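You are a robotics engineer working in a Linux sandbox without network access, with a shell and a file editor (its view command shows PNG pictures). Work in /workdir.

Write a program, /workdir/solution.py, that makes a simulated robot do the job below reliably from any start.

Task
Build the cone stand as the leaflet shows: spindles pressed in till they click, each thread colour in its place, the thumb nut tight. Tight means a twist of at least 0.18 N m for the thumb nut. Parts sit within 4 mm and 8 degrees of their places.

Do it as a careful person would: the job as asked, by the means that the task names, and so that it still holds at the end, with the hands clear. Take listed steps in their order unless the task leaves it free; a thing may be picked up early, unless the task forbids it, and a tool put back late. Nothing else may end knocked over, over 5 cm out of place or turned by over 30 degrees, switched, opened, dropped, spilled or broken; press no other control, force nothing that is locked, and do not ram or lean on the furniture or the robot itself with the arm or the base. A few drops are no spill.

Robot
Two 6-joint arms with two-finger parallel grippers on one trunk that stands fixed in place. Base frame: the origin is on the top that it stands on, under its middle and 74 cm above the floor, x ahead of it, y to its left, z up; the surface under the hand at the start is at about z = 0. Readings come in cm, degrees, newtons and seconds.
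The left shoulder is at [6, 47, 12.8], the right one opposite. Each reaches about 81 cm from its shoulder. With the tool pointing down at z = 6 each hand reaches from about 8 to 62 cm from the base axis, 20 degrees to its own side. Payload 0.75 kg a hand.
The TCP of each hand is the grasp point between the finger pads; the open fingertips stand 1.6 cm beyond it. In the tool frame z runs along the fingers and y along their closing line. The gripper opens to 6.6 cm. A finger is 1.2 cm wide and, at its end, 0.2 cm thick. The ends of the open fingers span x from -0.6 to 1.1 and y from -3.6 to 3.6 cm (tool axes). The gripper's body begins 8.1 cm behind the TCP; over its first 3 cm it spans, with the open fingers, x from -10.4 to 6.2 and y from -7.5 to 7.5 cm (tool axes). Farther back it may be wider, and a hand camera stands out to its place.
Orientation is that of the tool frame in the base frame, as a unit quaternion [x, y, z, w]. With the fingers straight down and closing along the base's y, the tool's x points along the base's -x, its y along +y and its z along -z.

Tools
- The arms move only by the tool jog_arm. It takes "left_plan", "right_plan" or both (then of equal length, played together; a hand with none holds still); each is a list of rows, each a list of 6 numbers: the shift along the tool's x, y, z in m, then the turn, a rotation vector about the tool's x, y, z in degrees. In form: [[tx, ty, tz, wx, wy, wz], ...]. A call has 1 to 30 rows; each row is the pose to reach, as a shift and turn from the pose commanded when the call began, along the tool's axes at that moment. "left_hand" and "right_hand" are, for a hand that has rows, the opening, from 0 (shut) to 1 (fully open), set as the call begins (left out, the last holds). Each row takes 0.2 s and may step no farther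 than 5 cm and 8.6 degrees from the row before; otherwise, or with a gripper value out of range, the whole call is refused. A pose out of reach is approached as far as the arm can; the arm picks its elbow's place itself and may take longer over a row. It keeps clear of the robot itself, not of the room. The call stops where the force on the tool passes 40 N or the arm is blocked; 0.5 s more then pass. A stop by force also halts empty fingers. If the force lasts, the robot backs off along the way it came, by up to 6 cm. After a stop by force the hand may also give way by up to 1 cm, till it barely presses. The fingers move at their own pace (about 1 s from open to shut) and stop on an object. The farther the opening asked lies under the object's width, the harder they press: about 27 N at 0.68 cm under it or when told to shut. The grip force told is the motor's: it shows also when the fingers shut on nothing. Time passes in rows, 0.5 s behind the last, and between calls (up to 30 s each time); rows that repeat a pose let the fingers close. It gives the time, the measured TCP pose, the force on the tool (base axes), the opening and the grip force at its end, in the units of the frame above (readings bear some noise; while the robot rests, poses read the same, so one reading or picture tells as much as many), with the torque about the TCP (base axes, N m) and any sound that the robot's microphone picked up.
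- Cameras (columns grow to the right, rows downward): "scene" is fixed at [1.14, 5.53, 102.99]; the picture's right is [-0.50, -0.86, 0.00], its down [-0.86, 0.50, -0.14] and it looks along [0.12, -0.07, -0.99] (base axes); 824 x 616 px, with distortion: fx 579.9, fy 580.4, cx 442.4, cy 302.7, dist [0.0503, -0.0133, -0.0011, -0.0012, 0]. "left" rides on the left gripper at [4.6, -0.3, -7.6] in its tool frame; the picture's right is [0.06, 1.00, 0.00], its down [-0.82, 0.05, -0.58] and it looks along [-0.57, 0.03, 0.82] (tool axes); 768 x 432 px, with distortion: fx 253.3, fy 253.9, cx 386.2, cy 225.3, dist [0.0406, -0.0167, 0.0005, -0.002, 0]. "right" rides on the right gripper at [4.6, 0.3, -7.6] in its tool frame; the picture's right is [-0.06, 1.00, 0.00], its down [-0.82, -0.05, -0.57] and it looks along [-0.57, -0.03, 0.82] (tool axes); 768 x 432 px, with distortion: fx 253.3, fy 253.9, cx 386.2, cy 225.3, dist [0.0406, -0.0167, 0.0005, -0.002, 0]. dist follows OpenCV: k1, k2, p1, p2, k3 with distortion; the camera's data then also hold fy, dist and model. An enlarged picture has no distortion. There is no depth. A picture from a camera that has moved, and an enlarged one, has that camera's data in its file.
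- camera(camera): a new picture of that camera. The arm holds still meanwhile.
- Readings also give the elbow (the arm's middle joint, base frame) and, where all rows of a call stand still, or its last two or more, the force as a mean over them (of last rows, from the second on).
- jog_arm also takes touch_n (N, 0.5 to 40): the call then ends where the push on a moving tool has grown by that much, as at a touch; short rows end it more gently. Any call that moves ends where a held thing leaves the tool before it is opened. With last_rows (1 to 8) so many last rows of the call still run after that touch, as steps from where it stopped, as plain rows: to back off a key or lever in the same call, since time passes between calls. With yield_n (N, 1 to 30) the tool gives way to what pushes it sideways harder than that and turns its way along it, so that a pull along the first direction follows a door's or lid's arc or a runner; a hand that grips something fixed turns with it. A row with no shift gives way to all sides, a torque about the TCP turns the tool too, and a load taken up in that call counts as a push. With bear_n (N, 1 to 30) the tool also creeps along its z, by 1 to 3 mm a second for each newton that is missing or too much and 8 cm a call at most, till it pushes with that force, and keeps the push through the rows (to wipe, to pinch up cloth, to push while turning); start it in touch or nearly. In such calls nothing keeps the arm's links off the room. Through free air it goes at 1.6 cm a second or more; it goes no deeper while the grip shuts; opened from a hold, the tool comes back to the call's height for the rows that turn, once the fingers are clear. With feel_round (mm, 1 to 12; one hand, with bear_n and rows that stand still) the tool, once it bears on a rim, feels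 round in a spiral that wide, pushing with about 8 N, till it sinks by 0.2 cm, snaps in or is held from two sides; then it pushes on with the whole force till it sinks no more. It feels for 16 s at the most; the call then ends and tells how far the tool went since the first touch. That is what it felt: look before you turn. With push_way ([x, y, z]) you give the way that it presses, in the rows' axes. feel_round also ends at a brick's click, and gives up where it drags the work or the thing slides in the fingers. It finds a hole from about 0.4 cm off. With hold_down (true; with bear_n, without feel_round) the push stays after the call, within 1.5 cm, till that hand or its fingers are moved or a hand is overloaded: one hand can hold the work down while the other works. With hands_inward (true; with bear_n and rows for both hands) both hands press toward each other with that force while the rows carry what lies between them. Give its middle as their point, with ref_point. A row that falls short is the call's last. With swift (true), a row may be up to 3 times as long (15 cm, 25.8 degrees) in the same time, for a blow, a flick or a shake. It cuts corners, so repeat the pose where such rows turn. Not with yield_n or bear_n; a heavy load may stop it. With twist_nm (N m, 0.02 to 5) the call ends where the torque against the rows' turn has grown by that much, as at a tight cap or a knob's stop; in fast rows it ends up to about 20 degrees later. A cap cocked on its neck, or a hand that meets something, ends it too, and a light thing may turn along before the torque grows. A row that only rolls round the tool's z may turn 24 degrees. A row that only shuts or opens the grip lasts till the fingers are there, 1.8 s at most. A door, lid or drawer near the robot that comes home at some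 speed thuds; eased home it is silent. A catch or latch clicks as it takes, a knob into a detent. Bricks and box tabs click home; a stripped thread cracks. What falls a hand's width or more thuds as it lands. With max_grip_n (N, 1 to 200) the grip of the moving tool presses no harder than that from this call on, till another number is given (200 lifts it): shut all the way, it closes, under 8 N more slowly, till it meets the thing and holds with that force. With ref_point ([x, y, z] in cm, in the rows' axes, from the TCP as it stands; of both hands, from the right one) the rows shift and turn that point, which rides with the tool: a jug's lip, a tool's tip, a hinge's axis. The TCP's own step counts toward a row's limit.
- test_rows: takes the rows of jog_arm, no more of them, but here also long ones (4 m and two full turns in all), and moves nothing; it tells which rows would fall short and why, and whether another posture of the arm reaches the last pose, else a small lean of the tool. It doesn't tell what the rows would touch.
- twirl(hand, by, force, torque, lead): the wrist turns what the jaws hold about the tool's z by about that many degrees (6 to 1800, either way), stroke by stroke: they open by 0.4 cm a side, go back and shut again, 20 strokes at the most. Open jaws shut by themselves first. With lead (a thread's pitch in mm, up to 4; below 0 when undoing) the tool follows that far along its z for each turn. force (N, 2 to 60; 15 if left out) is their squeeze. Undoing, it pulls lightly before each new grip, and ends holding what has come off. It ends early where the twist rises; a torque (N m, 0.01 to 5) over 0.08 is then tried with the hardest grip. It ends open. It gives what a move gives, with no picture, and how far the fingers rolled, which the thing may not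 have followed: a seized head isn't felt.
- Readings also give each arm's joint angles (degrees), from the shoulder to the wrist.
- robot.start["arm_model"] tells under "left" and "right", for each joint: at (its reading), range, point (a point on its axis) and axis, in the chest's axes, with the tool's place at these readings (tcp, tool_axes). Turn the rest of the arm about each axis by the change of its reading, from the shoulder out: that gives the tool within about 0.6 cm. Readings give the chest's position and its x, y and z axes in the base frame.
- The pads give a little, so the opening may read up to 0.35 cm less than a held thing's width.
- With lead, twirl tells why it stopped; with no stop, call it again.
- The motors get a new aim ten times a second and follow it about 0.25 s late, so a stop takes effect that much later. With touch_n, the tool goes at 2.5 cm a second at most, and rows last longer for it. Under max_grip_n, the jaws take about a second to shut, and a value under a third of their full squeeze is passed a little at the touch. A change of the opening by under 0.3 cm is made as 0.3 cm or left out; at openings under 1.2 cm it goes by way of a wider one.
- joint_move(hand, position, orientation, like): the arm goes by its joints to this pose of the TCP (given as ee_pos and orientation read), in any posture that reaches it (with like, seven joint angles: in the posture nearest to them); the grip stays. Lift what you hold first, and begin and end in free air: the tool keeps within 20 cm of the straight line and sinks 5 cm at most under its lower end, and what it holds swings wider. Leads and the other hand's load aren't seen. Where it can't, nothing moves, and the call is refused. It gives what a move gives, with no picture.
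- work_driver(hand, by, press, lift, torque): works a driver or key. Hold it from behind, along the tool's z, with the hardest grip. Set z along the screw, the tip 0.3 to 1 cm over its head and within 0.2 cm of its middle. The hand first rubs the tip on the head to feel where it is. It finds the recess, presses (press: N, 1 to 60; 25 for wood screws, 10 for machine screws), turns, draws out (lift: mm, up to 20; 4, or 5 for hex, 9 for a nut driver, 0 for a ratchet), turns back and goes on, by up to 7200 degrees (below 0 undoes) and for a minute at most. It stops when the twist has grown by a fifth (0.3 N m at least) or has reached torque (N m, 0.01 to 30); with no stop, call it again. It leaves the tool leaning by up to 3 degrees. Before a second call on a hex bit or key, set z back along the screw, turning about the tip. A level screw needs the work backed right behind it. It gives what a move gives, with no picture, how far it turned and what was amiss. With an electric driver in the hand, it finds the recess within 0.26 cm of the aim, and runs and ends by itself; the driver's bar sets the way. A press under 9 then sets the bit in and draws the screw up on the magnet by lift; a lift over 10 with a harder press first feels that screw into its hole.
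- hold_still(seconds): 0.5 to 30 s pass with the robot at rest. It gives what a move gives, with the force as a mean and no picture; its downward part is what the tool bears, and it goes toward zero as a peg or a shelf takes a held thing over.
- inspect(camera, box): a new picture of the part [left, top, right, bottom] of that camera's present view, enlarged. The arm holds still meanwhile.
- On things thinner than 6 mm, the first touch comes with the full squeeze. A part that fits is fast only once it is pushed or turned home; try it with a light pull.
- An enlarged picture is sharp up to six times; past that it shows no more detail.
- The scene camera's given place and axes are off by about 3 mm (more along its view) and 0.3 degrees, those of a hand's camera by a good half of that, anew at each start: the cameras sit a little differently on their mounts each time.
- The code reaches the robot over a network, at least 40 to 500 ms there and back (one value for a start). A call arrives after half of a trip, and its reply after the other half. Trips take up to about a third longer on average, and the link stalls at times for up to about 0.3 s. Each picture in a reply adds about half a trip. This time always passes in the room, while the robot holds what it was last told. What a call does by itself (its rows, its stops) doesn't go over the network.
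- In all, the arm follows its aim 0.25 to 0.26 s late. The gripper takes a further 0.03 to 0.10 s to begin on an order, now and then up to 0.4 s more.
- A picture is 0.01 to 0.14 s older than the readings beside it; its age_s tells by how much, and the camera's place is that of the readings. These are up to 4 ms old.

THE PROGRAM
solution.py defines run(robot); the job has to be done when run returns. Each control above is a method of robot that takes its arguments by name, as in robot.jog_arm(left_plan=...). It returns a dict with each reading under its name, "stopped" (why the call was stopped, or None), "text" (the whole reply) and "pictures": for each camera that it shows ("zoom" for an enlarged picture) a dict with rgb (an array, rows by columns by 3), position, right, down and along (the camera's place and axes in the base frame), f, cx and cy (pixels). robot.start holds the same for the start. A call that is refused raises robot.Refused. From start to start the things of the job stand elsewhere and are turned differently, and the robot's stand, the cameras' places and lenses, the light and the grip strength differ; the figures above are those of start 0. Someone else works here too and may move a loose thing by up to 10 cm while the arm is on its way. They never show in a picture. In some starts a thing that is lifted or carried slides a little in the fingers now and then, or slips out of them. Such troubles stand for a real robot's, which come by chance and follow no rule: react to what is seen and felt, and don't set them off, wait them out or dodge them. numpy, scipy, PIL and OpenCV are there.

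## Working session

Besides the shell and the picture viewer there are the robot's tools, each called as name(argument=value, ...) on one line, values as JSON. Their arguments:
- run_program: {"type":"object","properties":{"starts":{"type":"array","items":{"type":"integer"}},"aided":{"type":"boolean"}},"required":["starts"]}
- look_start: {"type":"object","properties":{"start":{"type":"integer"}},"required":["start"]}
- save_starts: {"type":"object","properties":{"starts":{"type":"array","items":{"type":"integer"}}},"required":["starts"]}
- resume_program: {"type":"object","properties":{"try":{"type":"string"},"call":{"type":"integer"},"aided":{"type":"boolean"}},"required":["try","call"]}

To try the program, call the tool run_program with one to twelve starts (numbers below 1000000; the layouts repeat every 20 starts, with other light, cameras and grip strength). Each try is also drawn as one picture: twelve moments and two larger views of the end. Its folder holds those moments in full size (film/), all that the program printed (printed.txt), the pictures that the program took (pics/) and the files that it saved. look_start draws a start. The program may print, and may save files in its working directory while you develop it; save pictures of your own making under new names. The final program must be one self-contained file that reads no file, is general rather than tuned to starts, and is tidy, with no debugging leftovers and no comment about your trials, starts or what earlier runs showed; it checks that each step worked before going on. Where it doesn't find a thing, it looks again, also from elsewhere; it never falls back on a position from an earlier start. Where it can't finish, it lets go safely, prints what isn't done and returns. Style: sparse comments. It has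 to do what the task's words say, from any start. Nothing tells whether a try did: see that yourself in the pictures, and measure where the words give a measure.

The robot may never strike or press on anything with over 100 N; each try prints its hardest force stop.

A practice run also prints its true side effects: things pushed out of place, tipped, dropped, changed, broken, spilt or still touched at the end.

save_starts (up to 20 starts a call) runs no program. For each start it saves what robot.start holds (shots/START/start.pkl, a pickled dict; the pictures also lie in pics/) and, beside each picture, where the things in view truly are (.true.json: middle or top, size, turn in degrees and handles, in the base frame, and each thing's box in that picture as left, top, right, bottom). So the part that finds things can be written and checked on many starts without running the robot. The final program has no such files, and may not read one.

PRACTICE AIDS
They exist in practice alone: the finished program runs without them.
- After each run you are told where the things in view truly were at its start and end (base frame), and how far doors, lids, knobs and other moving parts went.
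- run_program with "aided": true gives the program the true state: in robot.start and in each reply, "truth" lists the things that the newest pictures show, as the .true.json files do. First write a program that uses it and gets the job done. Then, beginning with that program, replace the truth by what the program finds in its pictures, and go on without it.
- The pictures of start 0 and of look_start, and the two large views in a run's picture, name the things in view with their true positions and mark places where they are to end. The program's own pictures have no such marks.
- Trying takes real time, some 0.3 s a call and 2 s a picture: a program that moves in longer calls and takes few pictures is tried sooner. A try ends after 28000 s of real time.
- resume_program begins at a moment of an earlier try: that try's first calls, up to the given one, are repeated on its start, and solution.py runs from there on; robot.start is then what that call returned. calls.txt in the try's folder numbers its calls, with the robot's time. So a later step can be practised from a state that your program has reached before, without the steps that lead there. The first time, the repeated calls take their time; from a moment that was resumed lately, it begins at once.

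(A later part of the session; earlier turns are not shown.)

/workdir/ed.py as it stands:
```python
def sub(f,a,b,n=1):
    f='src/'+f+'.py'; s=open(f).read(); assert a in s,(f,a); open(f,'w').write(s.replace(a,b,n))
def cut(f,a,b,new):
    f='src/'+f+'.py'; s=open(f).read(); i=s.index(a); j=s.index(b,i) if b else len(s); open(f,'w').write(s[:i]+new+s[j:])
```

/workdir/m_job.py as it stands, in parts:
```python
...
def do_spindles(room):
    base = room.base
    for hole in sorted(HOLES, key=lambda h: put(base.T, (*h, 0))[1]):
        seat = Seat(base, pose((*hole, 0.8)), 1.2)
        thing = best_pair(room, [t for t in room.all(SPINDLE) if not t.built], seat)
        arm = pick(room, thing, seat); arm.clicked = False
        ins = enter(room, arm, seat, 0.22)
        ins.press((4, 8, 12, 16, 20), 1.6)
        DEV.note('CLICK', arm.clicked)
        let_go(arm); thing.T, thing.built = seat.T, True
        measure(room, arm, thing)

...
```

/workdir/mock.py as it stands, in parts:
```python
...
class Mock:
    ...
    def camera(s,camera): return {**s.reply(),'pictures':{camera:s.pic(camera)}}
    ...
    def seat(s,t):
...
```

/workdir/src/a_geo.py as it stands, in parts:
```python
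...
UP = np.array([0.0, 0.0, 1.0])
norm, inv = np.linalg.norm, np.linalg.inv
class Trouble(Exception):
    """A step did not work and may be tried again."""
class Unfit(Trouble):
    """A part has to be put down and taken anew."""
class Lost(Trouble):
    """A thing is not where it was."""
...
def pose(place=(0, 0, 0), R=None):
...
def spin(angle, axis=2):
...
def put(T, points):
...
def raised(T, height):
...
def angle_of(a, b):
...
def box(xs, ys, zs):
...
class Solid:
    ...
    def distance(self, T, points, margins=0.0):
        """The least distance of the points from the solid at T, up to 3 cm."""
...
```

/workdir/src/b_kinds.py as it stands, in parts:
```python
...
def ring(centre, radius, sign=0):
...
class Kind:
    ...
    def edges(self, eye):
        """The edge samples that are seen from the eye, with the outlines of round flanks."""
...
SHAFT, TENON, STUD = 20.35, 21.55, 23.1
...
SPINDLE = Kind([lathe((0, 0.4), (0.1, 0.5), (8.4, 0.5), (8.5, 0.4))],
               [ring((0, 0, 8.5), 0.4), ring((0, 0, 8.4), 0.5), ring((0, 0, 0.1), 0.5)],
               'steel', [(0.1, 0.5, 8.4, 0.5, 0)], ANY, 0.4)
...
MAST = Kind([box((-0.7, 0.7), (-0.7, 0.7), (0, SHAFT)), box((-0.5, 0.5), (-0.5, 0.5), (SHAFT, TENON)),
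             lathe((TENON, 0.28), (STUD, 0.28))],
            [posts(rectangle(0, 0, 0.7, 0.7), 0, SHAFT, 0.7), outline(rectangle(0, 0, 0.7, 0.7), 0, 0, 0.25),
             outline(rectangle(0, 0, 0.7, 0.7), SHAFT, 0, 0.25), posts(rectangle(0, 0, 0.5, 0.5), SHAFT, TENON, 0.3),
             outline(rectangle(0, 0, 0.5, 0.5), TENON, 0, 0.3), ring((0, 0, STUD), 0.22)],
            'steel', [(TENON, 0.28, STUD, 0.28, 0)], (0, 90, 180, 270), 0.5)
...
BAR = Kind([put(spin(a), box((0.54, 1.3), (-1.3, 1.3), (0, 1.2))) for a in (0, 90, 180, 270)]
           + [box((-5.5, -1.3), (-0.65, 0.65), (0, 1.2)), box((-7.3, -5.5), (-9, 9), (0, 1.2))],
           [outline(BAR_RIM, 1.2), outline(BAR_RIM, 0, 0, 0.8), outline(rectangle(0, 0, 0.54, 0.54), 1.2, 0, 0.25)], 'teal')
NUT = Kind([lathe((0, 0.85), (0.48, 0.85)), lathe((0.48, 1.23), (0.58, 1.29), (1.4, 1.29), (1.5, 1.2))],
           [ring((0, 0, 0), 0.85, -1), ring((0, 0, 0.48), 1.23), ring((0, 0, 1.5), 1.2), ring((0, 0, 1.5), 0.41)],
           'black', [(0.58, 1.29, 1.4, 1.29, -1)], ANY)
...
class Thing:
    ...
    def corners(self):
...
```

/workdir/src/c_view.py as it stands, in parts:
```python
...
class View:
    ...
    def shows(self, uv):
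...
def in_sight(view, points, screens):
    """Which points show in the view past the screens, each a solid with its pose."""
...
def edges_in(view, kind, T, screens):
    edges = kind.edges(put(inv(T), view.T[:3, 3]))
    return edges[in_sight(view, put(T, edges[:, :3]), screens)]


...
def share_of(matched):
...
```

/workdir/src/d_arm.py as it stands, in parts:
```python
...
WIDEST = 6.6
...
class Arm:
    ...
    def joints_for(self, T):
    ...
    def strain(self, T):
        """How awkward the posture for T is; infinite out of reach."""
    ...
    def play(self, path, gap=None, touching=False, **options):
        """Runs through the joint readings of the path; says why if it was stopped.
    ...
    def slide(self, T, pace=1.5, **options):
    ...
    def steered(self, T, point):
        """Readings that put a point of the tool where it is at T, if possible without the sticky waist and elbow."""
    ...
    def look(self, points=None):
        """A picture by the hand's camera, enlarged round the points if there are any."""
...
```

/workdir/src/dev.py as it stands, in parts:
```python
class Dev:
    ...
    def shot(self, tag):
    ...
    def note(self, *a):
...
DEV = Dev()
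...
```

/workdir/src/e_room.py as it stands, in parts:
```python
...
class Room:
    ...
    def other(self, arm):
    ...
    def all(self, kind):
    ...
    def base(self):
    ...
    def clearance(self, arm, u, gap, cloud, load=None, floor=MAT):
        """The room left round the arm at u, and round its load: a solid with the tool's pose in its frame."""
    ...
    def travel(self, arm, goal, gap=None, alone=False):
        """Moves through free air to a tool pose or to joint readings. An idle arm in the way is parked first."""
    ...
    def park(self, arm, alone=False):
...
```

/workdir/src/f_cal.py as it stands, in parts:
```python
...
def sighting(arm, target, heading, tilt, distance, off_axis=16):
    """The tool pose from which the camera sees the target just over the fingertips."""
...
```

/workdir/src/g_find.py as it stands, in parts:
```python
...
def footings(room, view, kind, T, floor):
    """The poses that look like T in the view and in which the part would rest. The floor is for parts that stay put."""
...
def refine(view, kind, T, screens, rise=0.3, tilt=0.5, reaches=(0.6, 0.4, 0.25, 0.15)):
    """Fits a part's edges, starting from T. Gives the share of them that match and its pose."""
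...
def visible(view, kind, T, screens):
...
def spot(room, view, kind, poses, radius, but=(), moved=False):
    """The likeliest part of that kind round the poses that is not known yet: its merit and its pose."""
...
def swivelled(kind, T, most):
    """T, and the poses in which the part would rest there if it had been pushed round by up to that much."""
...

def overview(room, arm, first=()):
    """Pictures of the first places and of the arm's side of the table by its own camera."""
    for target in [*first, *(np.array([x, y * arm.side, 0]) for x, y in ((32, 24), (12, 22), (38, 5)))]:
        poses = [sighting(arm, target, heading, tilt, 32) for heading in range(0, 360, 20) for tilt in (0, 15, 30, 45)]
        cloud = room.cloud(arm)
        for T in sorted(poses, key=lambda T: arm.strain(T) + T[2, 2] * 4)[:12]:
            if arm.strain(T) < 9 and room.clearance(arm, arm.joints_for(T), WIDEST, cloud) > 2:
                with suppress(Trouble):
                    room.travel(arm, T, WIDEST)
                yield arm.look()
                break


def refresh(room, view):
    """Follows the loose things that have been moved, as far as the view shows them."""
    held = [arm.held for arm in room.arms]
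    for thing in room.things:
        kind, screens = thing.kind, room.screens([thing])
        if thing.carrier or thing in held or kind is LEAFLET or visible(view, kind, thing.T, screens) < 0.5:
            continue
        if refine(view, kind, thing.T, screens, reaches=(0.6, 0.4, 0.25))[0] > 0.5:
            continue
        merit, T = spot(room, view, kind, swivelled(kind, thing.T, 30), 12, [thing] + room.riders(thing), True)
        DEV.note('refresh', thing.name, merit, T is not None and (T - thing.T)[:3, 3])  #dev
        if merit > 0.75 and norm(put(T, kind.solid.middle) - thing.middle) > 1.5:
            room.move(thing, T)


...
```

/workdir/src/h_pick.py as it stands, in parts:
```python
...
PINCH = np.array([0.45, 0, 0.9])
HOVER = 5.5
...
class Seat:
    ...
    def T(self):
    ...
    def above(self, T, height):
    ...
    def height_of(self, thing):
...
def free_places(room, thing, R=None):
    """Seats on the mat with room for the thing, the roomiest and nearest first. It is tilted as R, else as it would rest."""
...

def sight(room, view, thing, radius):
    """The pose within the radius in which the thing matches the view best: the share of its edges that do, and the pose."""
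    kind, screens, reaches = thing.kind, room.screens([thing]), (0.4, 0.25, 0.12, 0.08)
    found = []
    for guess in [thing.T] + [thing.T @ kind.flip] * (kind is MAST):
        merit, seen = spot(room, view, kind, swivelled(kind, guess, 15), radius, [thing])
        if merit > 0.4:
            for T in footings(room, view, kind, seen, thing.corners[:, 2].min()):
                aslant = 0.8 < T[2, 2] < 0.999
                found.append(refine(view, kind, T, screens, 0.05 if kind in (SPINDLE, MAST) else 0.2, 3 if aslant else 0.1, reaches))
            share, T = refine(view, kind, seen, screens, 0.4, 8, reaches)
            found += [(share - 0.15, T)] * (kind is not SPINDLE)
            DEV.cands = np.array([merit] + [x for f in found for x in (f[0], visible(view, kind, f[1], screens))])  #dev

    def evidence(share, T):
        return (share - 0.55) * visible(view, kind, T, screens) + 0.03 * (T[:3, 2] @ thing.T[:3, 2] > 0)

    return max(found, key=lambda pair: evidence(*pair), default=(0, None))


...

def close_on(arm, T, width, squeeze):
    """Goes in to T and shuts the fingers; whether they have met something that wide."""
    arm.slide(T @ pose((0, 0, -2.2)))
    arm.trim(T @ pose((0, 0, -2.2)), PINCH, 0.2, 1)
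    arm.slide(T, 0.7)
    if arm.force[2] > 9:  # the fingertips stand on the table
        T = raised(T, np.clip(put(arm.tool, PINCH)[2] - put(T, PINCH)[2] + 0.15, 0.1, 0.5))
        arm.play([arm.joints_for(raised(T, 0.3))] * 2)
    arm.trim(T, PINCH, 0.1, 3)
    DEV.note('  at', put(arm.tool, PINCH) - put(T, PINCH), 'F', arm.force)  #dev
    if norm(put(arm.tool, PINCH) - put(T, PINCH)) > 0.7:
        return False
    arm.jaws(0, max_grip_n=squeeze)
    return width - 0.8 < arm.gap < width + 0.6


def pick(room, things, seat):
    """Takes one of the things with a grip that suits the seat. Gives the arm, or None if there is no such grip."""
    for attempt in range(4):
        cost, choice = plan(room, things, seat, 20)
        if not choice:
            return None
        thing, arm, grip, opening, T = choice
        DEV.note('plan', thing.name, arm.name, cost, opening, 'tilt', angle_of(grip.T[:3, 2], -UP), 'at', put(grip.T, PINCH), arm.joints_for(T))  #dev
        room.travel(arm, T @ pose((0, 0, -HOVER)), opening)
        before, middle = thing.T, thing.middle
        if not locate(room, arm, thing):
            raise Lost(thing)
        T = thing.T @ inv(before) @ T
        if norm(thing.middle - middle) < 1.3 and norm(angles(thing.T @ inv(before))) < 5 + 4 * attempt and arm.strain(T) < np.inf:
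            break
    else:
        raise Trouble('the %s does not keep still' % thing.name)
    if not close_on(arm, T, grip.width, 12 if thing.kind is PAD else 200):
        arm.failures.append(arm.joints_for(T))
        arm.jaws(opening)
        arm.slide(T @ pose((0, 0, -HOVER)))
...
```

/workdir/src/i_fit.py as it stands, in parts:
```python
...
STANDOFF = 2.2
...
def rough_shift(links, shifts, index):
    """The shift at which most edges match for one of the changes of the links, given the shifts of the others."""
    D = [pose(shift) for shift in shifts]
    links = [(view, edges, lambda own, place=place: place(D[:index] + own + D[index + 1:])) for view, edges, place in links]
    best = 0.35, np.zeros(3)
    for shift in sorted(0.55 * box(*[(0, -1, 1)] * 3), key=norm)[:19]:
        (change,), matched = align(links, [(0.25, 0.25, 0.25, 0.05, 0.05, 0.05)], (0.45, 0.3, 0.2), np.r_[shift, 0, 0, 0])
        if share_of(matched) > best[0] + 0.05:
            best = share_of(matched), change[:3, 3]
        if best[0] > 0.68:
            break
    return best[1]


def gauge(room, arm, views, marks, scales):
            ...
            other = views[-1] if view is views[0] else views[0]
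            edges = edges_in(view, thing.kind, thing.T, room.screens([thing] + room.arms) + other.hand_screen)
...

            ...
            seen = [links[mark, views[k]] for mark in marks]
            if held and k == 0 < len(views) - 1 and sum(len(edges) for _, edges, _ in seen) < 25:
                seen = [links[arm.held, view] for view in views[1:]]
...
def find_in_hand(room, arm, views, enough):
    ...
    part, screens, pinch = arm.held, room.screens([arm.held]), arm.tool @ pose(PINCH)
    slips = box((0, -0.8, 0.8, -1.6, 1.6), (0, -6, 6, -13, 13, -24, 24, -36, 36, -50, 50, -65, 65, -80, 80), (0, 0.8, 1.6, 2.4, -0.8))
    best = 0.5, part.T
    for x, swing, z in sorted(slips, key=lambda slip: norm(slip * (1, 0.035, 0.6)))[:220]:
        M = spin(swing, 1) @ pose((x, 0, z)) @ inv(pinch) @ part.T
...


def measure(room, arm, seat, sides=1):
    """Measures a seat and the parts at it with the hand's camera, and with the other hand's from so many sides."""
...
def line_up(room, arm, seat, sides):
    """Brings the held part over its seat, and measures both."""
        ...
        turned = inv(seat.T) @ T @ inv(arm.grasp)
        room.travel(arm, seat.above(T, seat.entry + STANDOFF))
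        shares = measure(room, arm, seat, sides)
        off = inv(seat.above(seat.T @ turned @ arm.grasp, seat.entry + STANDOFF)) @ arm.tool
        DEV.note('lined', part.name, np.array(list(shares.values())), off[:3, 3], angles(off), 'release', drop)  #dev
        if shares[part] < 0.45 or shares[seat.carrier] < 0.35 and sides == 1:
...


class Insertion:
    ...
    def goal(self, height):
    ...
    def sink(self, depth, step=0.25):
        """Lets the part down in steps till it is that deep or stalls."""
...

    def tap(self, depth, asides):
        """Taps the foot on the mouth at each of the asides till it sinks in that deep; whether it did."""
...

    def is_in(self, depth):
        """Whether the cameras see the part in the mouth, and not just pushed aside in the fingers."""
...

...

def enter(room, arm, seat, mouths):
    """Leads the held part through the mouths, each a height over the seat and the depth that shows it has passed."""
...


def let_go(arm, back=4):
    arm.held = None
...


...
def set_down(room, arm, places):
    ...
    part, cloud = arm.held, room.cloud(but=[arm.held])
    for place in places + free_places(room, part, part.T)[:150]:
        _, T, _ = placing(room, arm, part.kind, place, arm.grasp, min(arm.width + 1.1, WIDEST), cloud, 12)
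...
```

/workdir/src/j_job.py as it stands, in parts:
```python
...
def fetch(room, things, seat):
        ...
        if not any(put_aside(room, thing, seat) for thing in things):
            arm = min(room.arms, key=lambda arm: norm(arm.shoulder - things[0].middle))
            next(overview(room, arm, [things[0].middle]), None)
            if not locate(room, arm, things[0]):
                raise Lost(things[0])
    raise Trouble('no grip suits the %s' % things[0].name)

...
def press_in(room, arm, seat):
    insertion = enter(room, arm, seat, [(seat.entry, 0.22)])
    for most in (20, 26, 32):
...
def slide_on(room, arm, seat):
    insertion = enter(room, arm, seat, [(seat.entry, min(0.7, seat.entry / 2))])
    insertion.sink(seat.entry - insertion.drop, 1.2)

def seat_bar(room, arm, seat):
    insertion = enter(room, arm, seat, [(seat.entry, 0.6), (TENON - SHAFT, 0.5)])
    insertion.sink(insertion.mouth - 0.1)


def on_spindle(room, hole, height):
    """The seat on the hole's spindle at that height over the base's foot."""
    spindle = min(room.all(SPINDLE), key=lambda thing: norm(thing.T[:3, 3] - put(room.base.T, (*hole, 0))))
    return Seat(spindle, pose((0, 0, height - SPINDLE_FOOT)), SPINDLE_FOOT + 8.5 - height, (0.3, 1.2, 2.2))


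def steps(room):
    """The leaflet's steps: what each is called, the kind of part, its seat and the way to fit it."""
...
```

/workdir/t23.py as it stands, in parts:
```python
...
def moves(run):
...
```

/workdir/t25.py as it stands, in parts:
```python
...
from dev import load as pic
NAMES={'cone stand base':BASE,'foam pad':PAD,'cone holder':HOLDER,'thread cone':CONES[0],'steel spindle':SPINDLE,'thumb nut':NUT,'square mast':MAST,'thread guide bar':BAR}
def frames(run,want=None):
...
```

View /workdir/view/a.jpg

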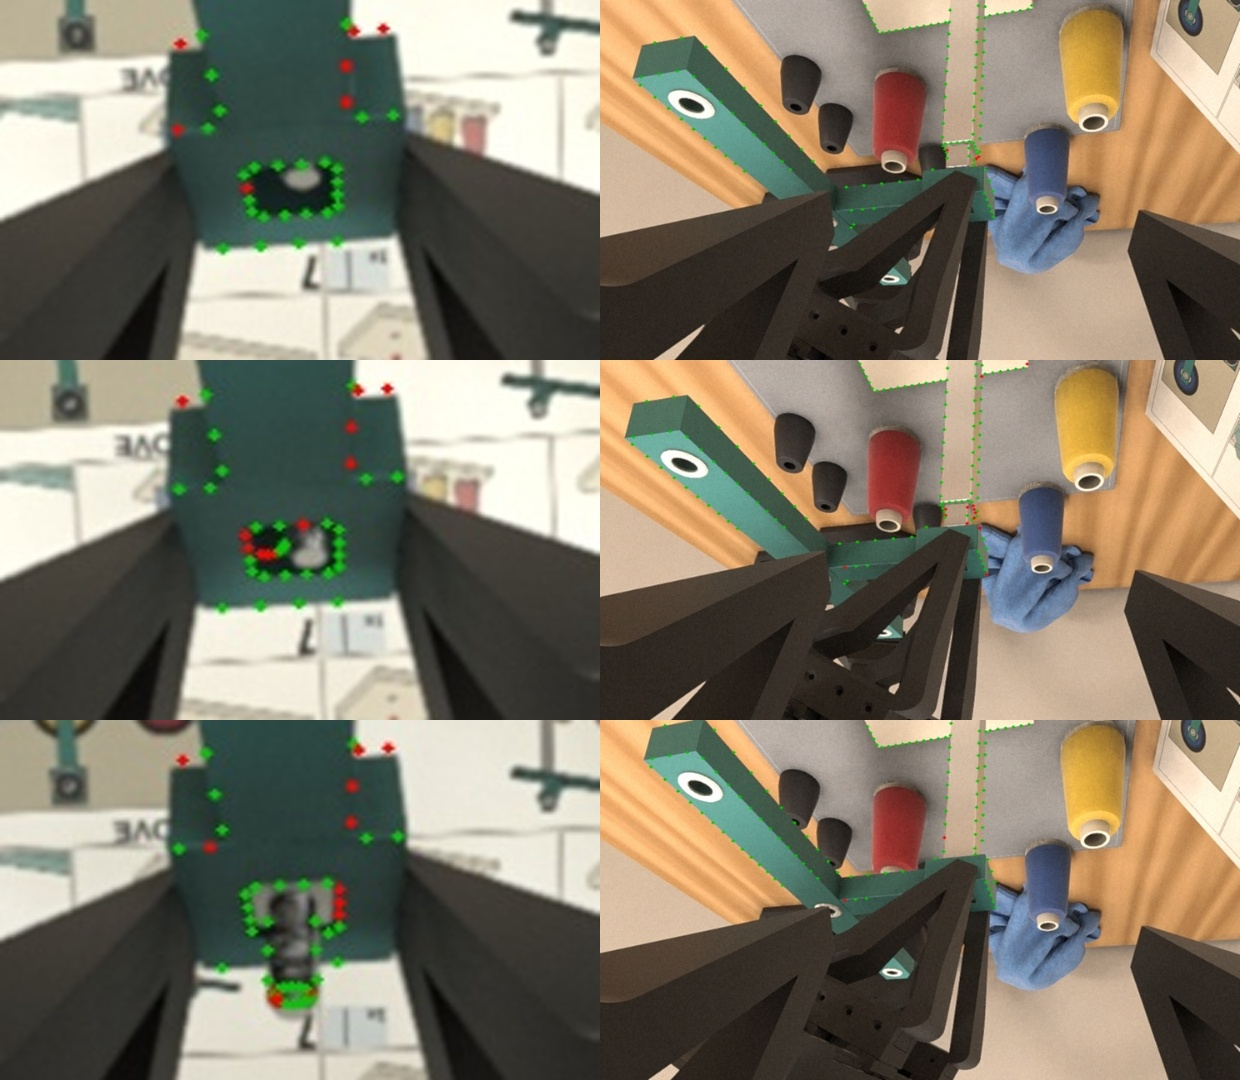

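```bash
cd /workdir && python3 - <<'E'
from ed import *
sub('b_kinds',"ring((0, 0, STUD), 0.22)]","ring((0, 0, STUD), 0.22, 1)]")
# rough search
sub('i_fit',"""    best = 0.35, np.zeros(3)
    for shift""","""    best, enough = (0.35, np.zeros(3)), 0.68 if sum(len(edges) for _, edges, _ in links) > 150 else 0.86
    for shift""")
sub('i_fit',"""        if share_of(matched) > best[0] + 0.05:
            best = share_of(matched), change[:3, 3]
        if best[0] > 0.68:""","""        if share_of(matched) > best[0] + 0.04:
            best = share_of(matched), change[:3, 3]
        if best[0] > enough:""")
sub('i_fit',"for _, edges, _ in seen) < 25:","for _, edges, _ in seen) < 8:")
# in hand search
sub('i_fit',"""    slips = box((0, -0.8, 0.8, -1.6, 1.6), (0, -6, 6, -13, 13, -24, 24, -36, 36, -50, 50, -65, 65, -80, 80), (0, 0.8, 1.6, 2.4, -0.8))
    best = 0.5, part.T
    for x, swing, z in sorted(slips, key=lambda slip: norm(slip * (1, 0.035, 0.6)))[:220]:""",
"""    step = min(55 / norm(part.corners - pinch[:3, 3], axis=1).max(), 10)
    slips = box((0, -0.8, 0.8, -1.6, 1.6), step * np.arange(-80 // step, 80 / step + 1), (0, 0.8, 1.6, 2.4, -0.8))
    best = 0.5, part.T
    for x, swing, z in sorted(slips, key=lambda slip: norm(slip * (1, 0.025, 0.6)))[:280]:""")
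sub('c_view',"""    return edges[in_sight(view, put(T, edges[:, :3]), screens)]""","""    points = put(T, edges[:, :3])
    return edges[in_sight(view, points, screens) & (norm(points - view.T[:3, 3], axis=1) > 3.5)]""")
# line up with a look past the bar
sub('i_fit',"""        room.travel(arm, seat.above(T, seat.entry + STANDOFF))
        shares = measure(room, arm, seat, sides)
        off = inv(seat.above(seat.T @ turned @ arm.grasp, seat.entry + STANDOFF)) @ arm.tool
""","""        aside = pose(2.4 * T[:3, 1] * np.sign(T[:3, 1] @ (arm.shoulder - T[:3, 3])) * (part.kind is BAR))  # or it hides the mast
        room.travel(arm, aside @ seat.above(T, seat.entry + STANDOFF))
        shares = measure(room, arm, seat, sides)
        off = inv(aside @ seat.above(seat.T @ turned @ arm.grasp, seat.entry + STANDOFF)) @ arm.tool
""")
cut('i_fit',"    def tap(self","    def is_in",'''    def tap(self, depth, attempt, count=3, lift=0.45):
        """Taps the foot on and round the mouth, wider with each attempt, till it sinks in that deep; whether it did."""
        for k in range(count):
            self.aside = pose(put(spin(137 * (count * attempt + k)), (min(0.06 + 0.02 * attempt, 0.18) * (k > 0), 0, 0)))
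            self.sink(depth + 0.2)
            self.aside, touch = np.eye(4), self.height
            if touch < -depth:
                return True
            for _ in range(2):
                if self.height < touch + 0.2:
                    self.arm.play([self.arm.steered(self.goal(max(touch, 0) + lift), self.foot)] * 2)
        return False

''')
cut('i_fit',"def enter(","def let_go",'''def enter(room, arm, seat, depth):
    """Leads the held part that deep into the seat's mouth."""
    for attempt in range(7):
        insertion = line_up(room, arm, seat, 2 if attempt or arm.held.kind is NUT else 1)
        arm.slide(insertion.goal(0.8), 0.6)
        if insertion.tap(depth, attempt) and insertion.is_in(depth):
            return insertion
        arm.slide(raised(arm.tool, seat.entry + STANDOFF - max(seat.height_of(arm.held), 0)), 0.8)
    raise Unfit('the %s does not go in' % arm.held.name)


''')
sub('j_job',"enter(room, arm, seat, [(seat.entry, 0.22)])","enter(room, arm, seat, 0.22)")
sub('j_job',"enter(room, arm, seat, [(seat.entry, min(0.7, seat.entry / 2))])","enter(room, arm, seat, min(0.7, seat.entry / 2))")
cut('j_job',"def seat_bar","def on_spindle",'''def seat_bar(room, arm, seat):
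    """Leads the bar over the stud, then onto the tenon, which has hardly any play."""
    insertion = enter(room, arm, seat, 1.0)
    insertion.mouth = TENON - SHAFT
    for attempt in range(12):
        insertion.tap(0.5, attempt // 2, 2, 0.3)
        if insertion.is_in(0.6):
            return insertion.sink(insertion.mouth - 0.1)
    raise Trouble('the guide bar does not go onto the tenon')


''')
E
grep -n "aside" src/i_fit.py
```

```text
156:        aside = pose(2.4 * T[:3, 1] * np.sign(T[:3, 1] @ (arm.shoulder - T[:3, 3])) * (part.kind is BAR))  # or it hides the mast
157:        room.travel(arm, aside @ seat.above(T, seat.entry + STANDOFF))
159:        off = inv(aside @ seat.above(seat.T @ turned @ arm.grasp, seat.entry + STANDOFF)) @ arm.tool
174:        self.mouth, self.aside = seat.entry, np.eye(4)
177:        return self.seat.above(self.seat.T @ self.aside @ self.turned @ self.arm.grasp, self.mouth + height)
199:            self.aside = pose(put(spin(137 * (count * attempt + k)), (min(0.06 + 0.02 * attempt, 0.18) * (k > 0), 0, 0)))
201:            self.aside, touch = np.eye(4), self.height
210:        """Whether the cameras see the part in the mouth, and not just pushed aside in the fingers."""
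```

```bash
cd /workdir && python3 - <<'E'
from ed import *
sub('j_job',"""        insertion.tap(0.5, attempt // 2, 2, 0.3)
        if insertion.is_in(0.6):
""","""        sunk = insertion.tap(0.5, attempt % 4, 2, 0.3)
        if insertion.is_in(0.5) and sunk:
""")
cut('g_find',"def overview(","def refresh(",'''def rise_over(room, arm, target):
    """Brings the arm's camera well above the target; whether it can get there."""
    poses = [sighting(arm, target, heading, tilt, 32) for heading in range(0, 360, 20) for tilt in (0, 15, 30, 45)]
    cloud = room.cloud(arm)
    for T in sorted(poses, key=lambda T: arm.strain(T) + T[2, 2] * 4)[:12]:
        if arm.strain(T) < 9 and room.clearance(arm, arm.joints_for(T), WIDEST, cloud) > 2:
            with suppress(Trouble):
                room.travel(arm, T, WIDEST)
            return True
    return False


def overview(room, arm, first=()):
    """Pictures of the first places and of the arm's side of the table by its own camera."""
    for target in [*first, *(np.array([x, y * arm.side, 0]) for x, y in ((32, 24), (12, 22), (38, 5)))]:
        if rise_over(room, arm, target):
            yield arm.look()


''')
cut('h_pick',"def sight(","def close_on(",'''def sight(room, view, thing, radius, either_end=False):
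    """The pose within the radius in which the thing matches the view best: the share of its edges that do, and the pose."""
    kind, screens, reaches = thing.kind, room.screens([thing]), (0.4, 0.25, 0.12, 0.08)
    found = []
    for guess in [thing.T] + [thing.T @ kind.flip] * either_end:
        merit, seen = spot(room, view, kind, swivelled(kind, guess, 15), radius, [thing])
        if merit > 0.4:
            for T in footings(room, view, kind, seen, thing.corners[:, 2].min()):
                aslant, rod = 0.8 < T[2, 2] < 0.999, kind in (SPINDLE, MAST)
                for slide in np.arange(-3, 3.1, 0.6) if rod and abs(T[2, 2]) < 0.5 else (0,):
                    found.append(refine(view, kind, T @ pose(slide * UP), screens, 0.05 if rod else 0.2, 3 if aslant else 0.1, reaches))
            share, T = refine(view, kind, seen, screens, 0.4, 8, reaches)
            found += [(share - 0.15, T)] * (kind is not SPINDLE or T[2, 2] < 0.5)
            DEV.cands = np.array([merit, max(f[0] for f in found) if found else 0])  #dev

    def evidence(share, T):
        kept = (T[:3, 2] @ thing.T[:3, 2] > 0) - min(norm(put(T, kind.solid.middle) - thing.middle), 2) / 2
        return (share - 0.55) * visible(view, kind, T, screens) + 0.02 * kept

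    return max(found, key=lambda pair: evidence(*pair), default=(0, None))


def locate(room, arm, thing, either_end=False):
    """Finds the thing again with the hand's camera."""
    near = (thing.corners[:, None] + box((-2.5, 2.5), (-2.5, 2.5), (0,))).reshape(-1, 3)
    for radius, points in ((4 if either_end else 2.5, near), (13, None)):
        view = arm.look(points)
        share, T = sight(room, view, thing, radius, either_end)
        if share: DEV.note('locate', thing.name, DEV.cands, share, 'moved', (T - thing.T)[:3, 3], 'z', T[2, 3], 'tilt', angle_of(T[:3, 2], UP)); refine(view, thing.kind, T, room.screens([thing]), 0.01, 0.01, (0.08,)); DEV.shot(thing.name)  #dev
        if share > 0.5:
            thing.T = T
            return
    room.misses.append((thing.kind, thing.middle))
    thing.carrier = None
    raise Lost(thing)


def look_over(room, thing):
    """Finds the thing again from well above, where all of it shows."""
    for arm in sorted(room.arms, key=lambda arm: norm(arm.shoulder - thing.middle)):
        if rise_over(room, arm, thing.middle):
            return locate(room, arm, thing, thing.kind is MAST)


''')
sub('h_pick',"""    for attempt in range(4):
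        cost, choice""","""    if things[0].kind is MAST:
        look_over(room, things[0])
    for attempt in range(4):
        cost, choice""")
sub('h_pick',"""        room.travel(arm, T @ pose((0, 0, -HOVER)), opening)
        before, middle = thing.T, thing.middle
        if not locate(room, arm, thing):
            raise Lost(thing)
""","""        if thing.kind.solid.distance(raised(thing.T, 3.5), room.other(arm).cloud()) < 3:
            room.park(room.other(arm))
        room.travel(arm, T @ pose((0, 0, -HOVER)), opening)
        before, middle = thing.T, thing.middle
        locate(room, arm, thing)
""")
sub('j_job',"""            arm = min(room.arms, key=lambda arm: norm(arm.shoulder - things[0].middle))
            next(overview(room, arm, [things[0].middle]), None)
            if not locate(room, arm, things[0]):
                raise Lost(things[0])
""","""            look_over(room, things[0])
""")
sub('i_fit',"""    for place in places + free_places(room, part, part.T)[:150]:""","""    topples = part.kind is MAST and abs(part.T[2, 2]) > 0.5
    for place in places + ([] if topples else free_places(room, part, part.T)[:150]):""")
E
cat > t34.py <<'E'
# the mast in hand-camera pictures taken before it is picked
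from t25 import *
rng=np.random.default_rng(0)
for run in sys.argv[1:]:
    os.chdir('/workdir'); M=moves(run); cs=sorted(M); o=[]
    def want(c,f):
        m=M[max(k for k in cs if k<c)]; t=[t for t in m[-1].get('truth') or [] if t['name']=='square mast']
        return 'scene' not in f and t and abs(t[0]['centre'][2]-2)<.05 and any(k.endswith('_hand') for k in m[5])
    n=0
    for c,f,room,arm,v,tr in frames(run,want):
        th=room.all(MAST)[0]; t=[t for t in tr if t['name']=='square mast']; B=[t for t in tr if 'base' in t['name']]
        if not t or not B or abs(t[0]['centre'][2]-2)>.05: continue
        true=pose(np.array(t[0]['centre'])+(room.base.middle-B[0]['centre'])*(1,1,0))@spin(90,0)@pose(-MAST.solid.middle)
        vis=visible(v,MAST,true,room.screens([th])); d=norm(v.T[:3,3]-put(true,MAST.solid.middle)); hover=d<17 and put(arm.tool,PINCH)[2]<9
        if vis<(.5 if hover else .9) or d>36 or not hover and n>2: continue
        n+=not hover; s='%d %s d%.0f:'%(c,'HOVER' if hover else 'far',d)
        for flip in (0,) if hover else (0,1):
            th.T=pose(rng.normal(0,(.15,.2,0) if hover else (.5,1.5,0)))@true@(MAST.flip if flip else np.eye(4)); t0=time.time()
            sh,T=sight(room,v,th,2.5 if hover else 4,not hover)
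            s+=' NONE' if T is None else ' %.2f %s%s'%(sh,(put(T,MAST.solid.middle)-put(true,MAST.solid.middle))[:2].round(1),' FLIP'*int(T[1,2]>0))
        o.append(s)
    print(run[-3:],' | '.join(o),'%.1fs'%(time.time()-t0),flush=True)
E
(python3 t34.py 022_start{102,105,106,108,109} > /tmp/a.txt 2>&1 &  python3 t34.py 022_start{111,113,114,116,117,118} > /tmp/b.txt 2>&1; wait); cat /tmp/a.txt /tmp/b.txt | sed -E 's/ +/ /g;s/\[ /[/g'
```

```text
102 76 far d33: 0.71 [0.2 0.3] 0.71 [0.2 0.3] | 160 far d31: 0.82 [0.1 0.2] 0.77 [0.2 0.3] | 299 HOVER d15: 0.94 [0.2 0.2] 0.3s
105 43 far d32: 0.64 [0.1 -0.3] 0.65 [0.1 -0.5] | 52 far d33: 0.66 [0.1 -0.1] 0.68 [0.3 3. ] FLIP | 68 far d32: 0.63 [0. -0.3] 0.63 [0. -0.3] | 136 HOVER d16: 0.72 [0. 0.5] | 138 HOVER d16: 1.00 [0.2 -0. ] | 140 HOVER d14: 0.95 [-0. 0.7] | 142 HOVER d15: 0.91 [-0. 0.8] 0.4s
106 41 far d34: 0.71 [0.1 0.2] 0.71 [0.1 -0.4] | 92 far d32: 0.67 [0.2 -0.1] 0.69 [0.5 2.9] FLIP | 101 far d34: 0.72 [0.2 -0.1] 0.72 [0.2 -0.1] | 159 HOVER d15: 0.80 [0. 0.3] 0.4s
108 49 far d34: 0.74 [0.3 -0.5] 0.67 [-0. 0.1] | 58 far d32: 0.69 [0.4 0.4] 0.69 [0.4 0.3] | 77 far d34: 0.69 [-0. 0.2] 0.69 [-0. 0.2] | 161 HOVER d16: 1.00 [0.1 -0. ] | 163 HOVER d16: 0.91 [0.2 -0.7] | 177 HOVER d16: 1.00 [0.2 0.3] 0.4s
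109 143 far d33: 0.84 [0.4 -0.1] 0.82 [0.4 2.6] FLIP | 200 far d31: 0.71 [0.4 0.2] 0.71 [0.4 0.2] | 209 far d34: 0.66 [0.1 -0. ] 0.66 [0.1 -0. ] | 315 HOVER d16: 0.91 [0.1 0.4] 0.4s
111 245 HOVER d16: 1.00 [0.5 -0. ] | 249 HOVER d16: 0.98 [0. 0.] 0.4s
113 156 far d36: 0.87 [0.2 -0.1] 0.87 [0.2 -0.1] | 229 HOVER d16: 0.89 [0.2 -0. ] | 242 far d31: 0.76 [0.5 -0. ] 0.76 [0.5 -0. ] | 246 HOVER d15: 0.89 [0.3 0. ] 0.3s
114 109 far d33: 0.81 [0.1 0.1] 0.81 [0.1 0.1] | 235 HOVER d15: 0.95 [0. 0.1] 0.3s
116 95 far d34: 0.73 [0.4 -0.9] 0.73 [0.4 -0.9] | 104 far d32: 0.70 [0.4 0. ] 0.70 [0.4 -0. ] | 140 HOVER d16: 0.92 [0. 0.1] 0.5s
117 87 far d27: 0.75 [0. 0.3] 0.75 [0. 0.3] | 140 far d22: 0.50 [0.1 5.6] 0.37 [-1.3 4. ] | 151 far d20: 0.42 [3.2 -1.5] 0.54 [0.1 0.1] | 216 HOVER d15: 0.90 [-0.1 -0.2] 0.2s
118 66 far d33: 0.66 [0. -0.] 0.67 [0. -0.] | 75 far d32: 0.64 [0.1 -0.2] 0.65 [0.1 -0.2] | 112 far d33: 0.72 [0.4 -0.8] 0.72 [0.4 -0.7] | 172 HOVER d15: 0.85 [0.2 0.5] | 174 HOVER d15: 1.00 [0.1 0. ] | 176 HOVER d16: 0.50 [-1.3 0.6] | 210 HOVER d14: 0.77 [0.1 0.1] | 212 HOVER d15: 1.00 [0.1 0. ] | 214 HOVER d16: 0.71 [0.2 -0.6] 0.4s
```

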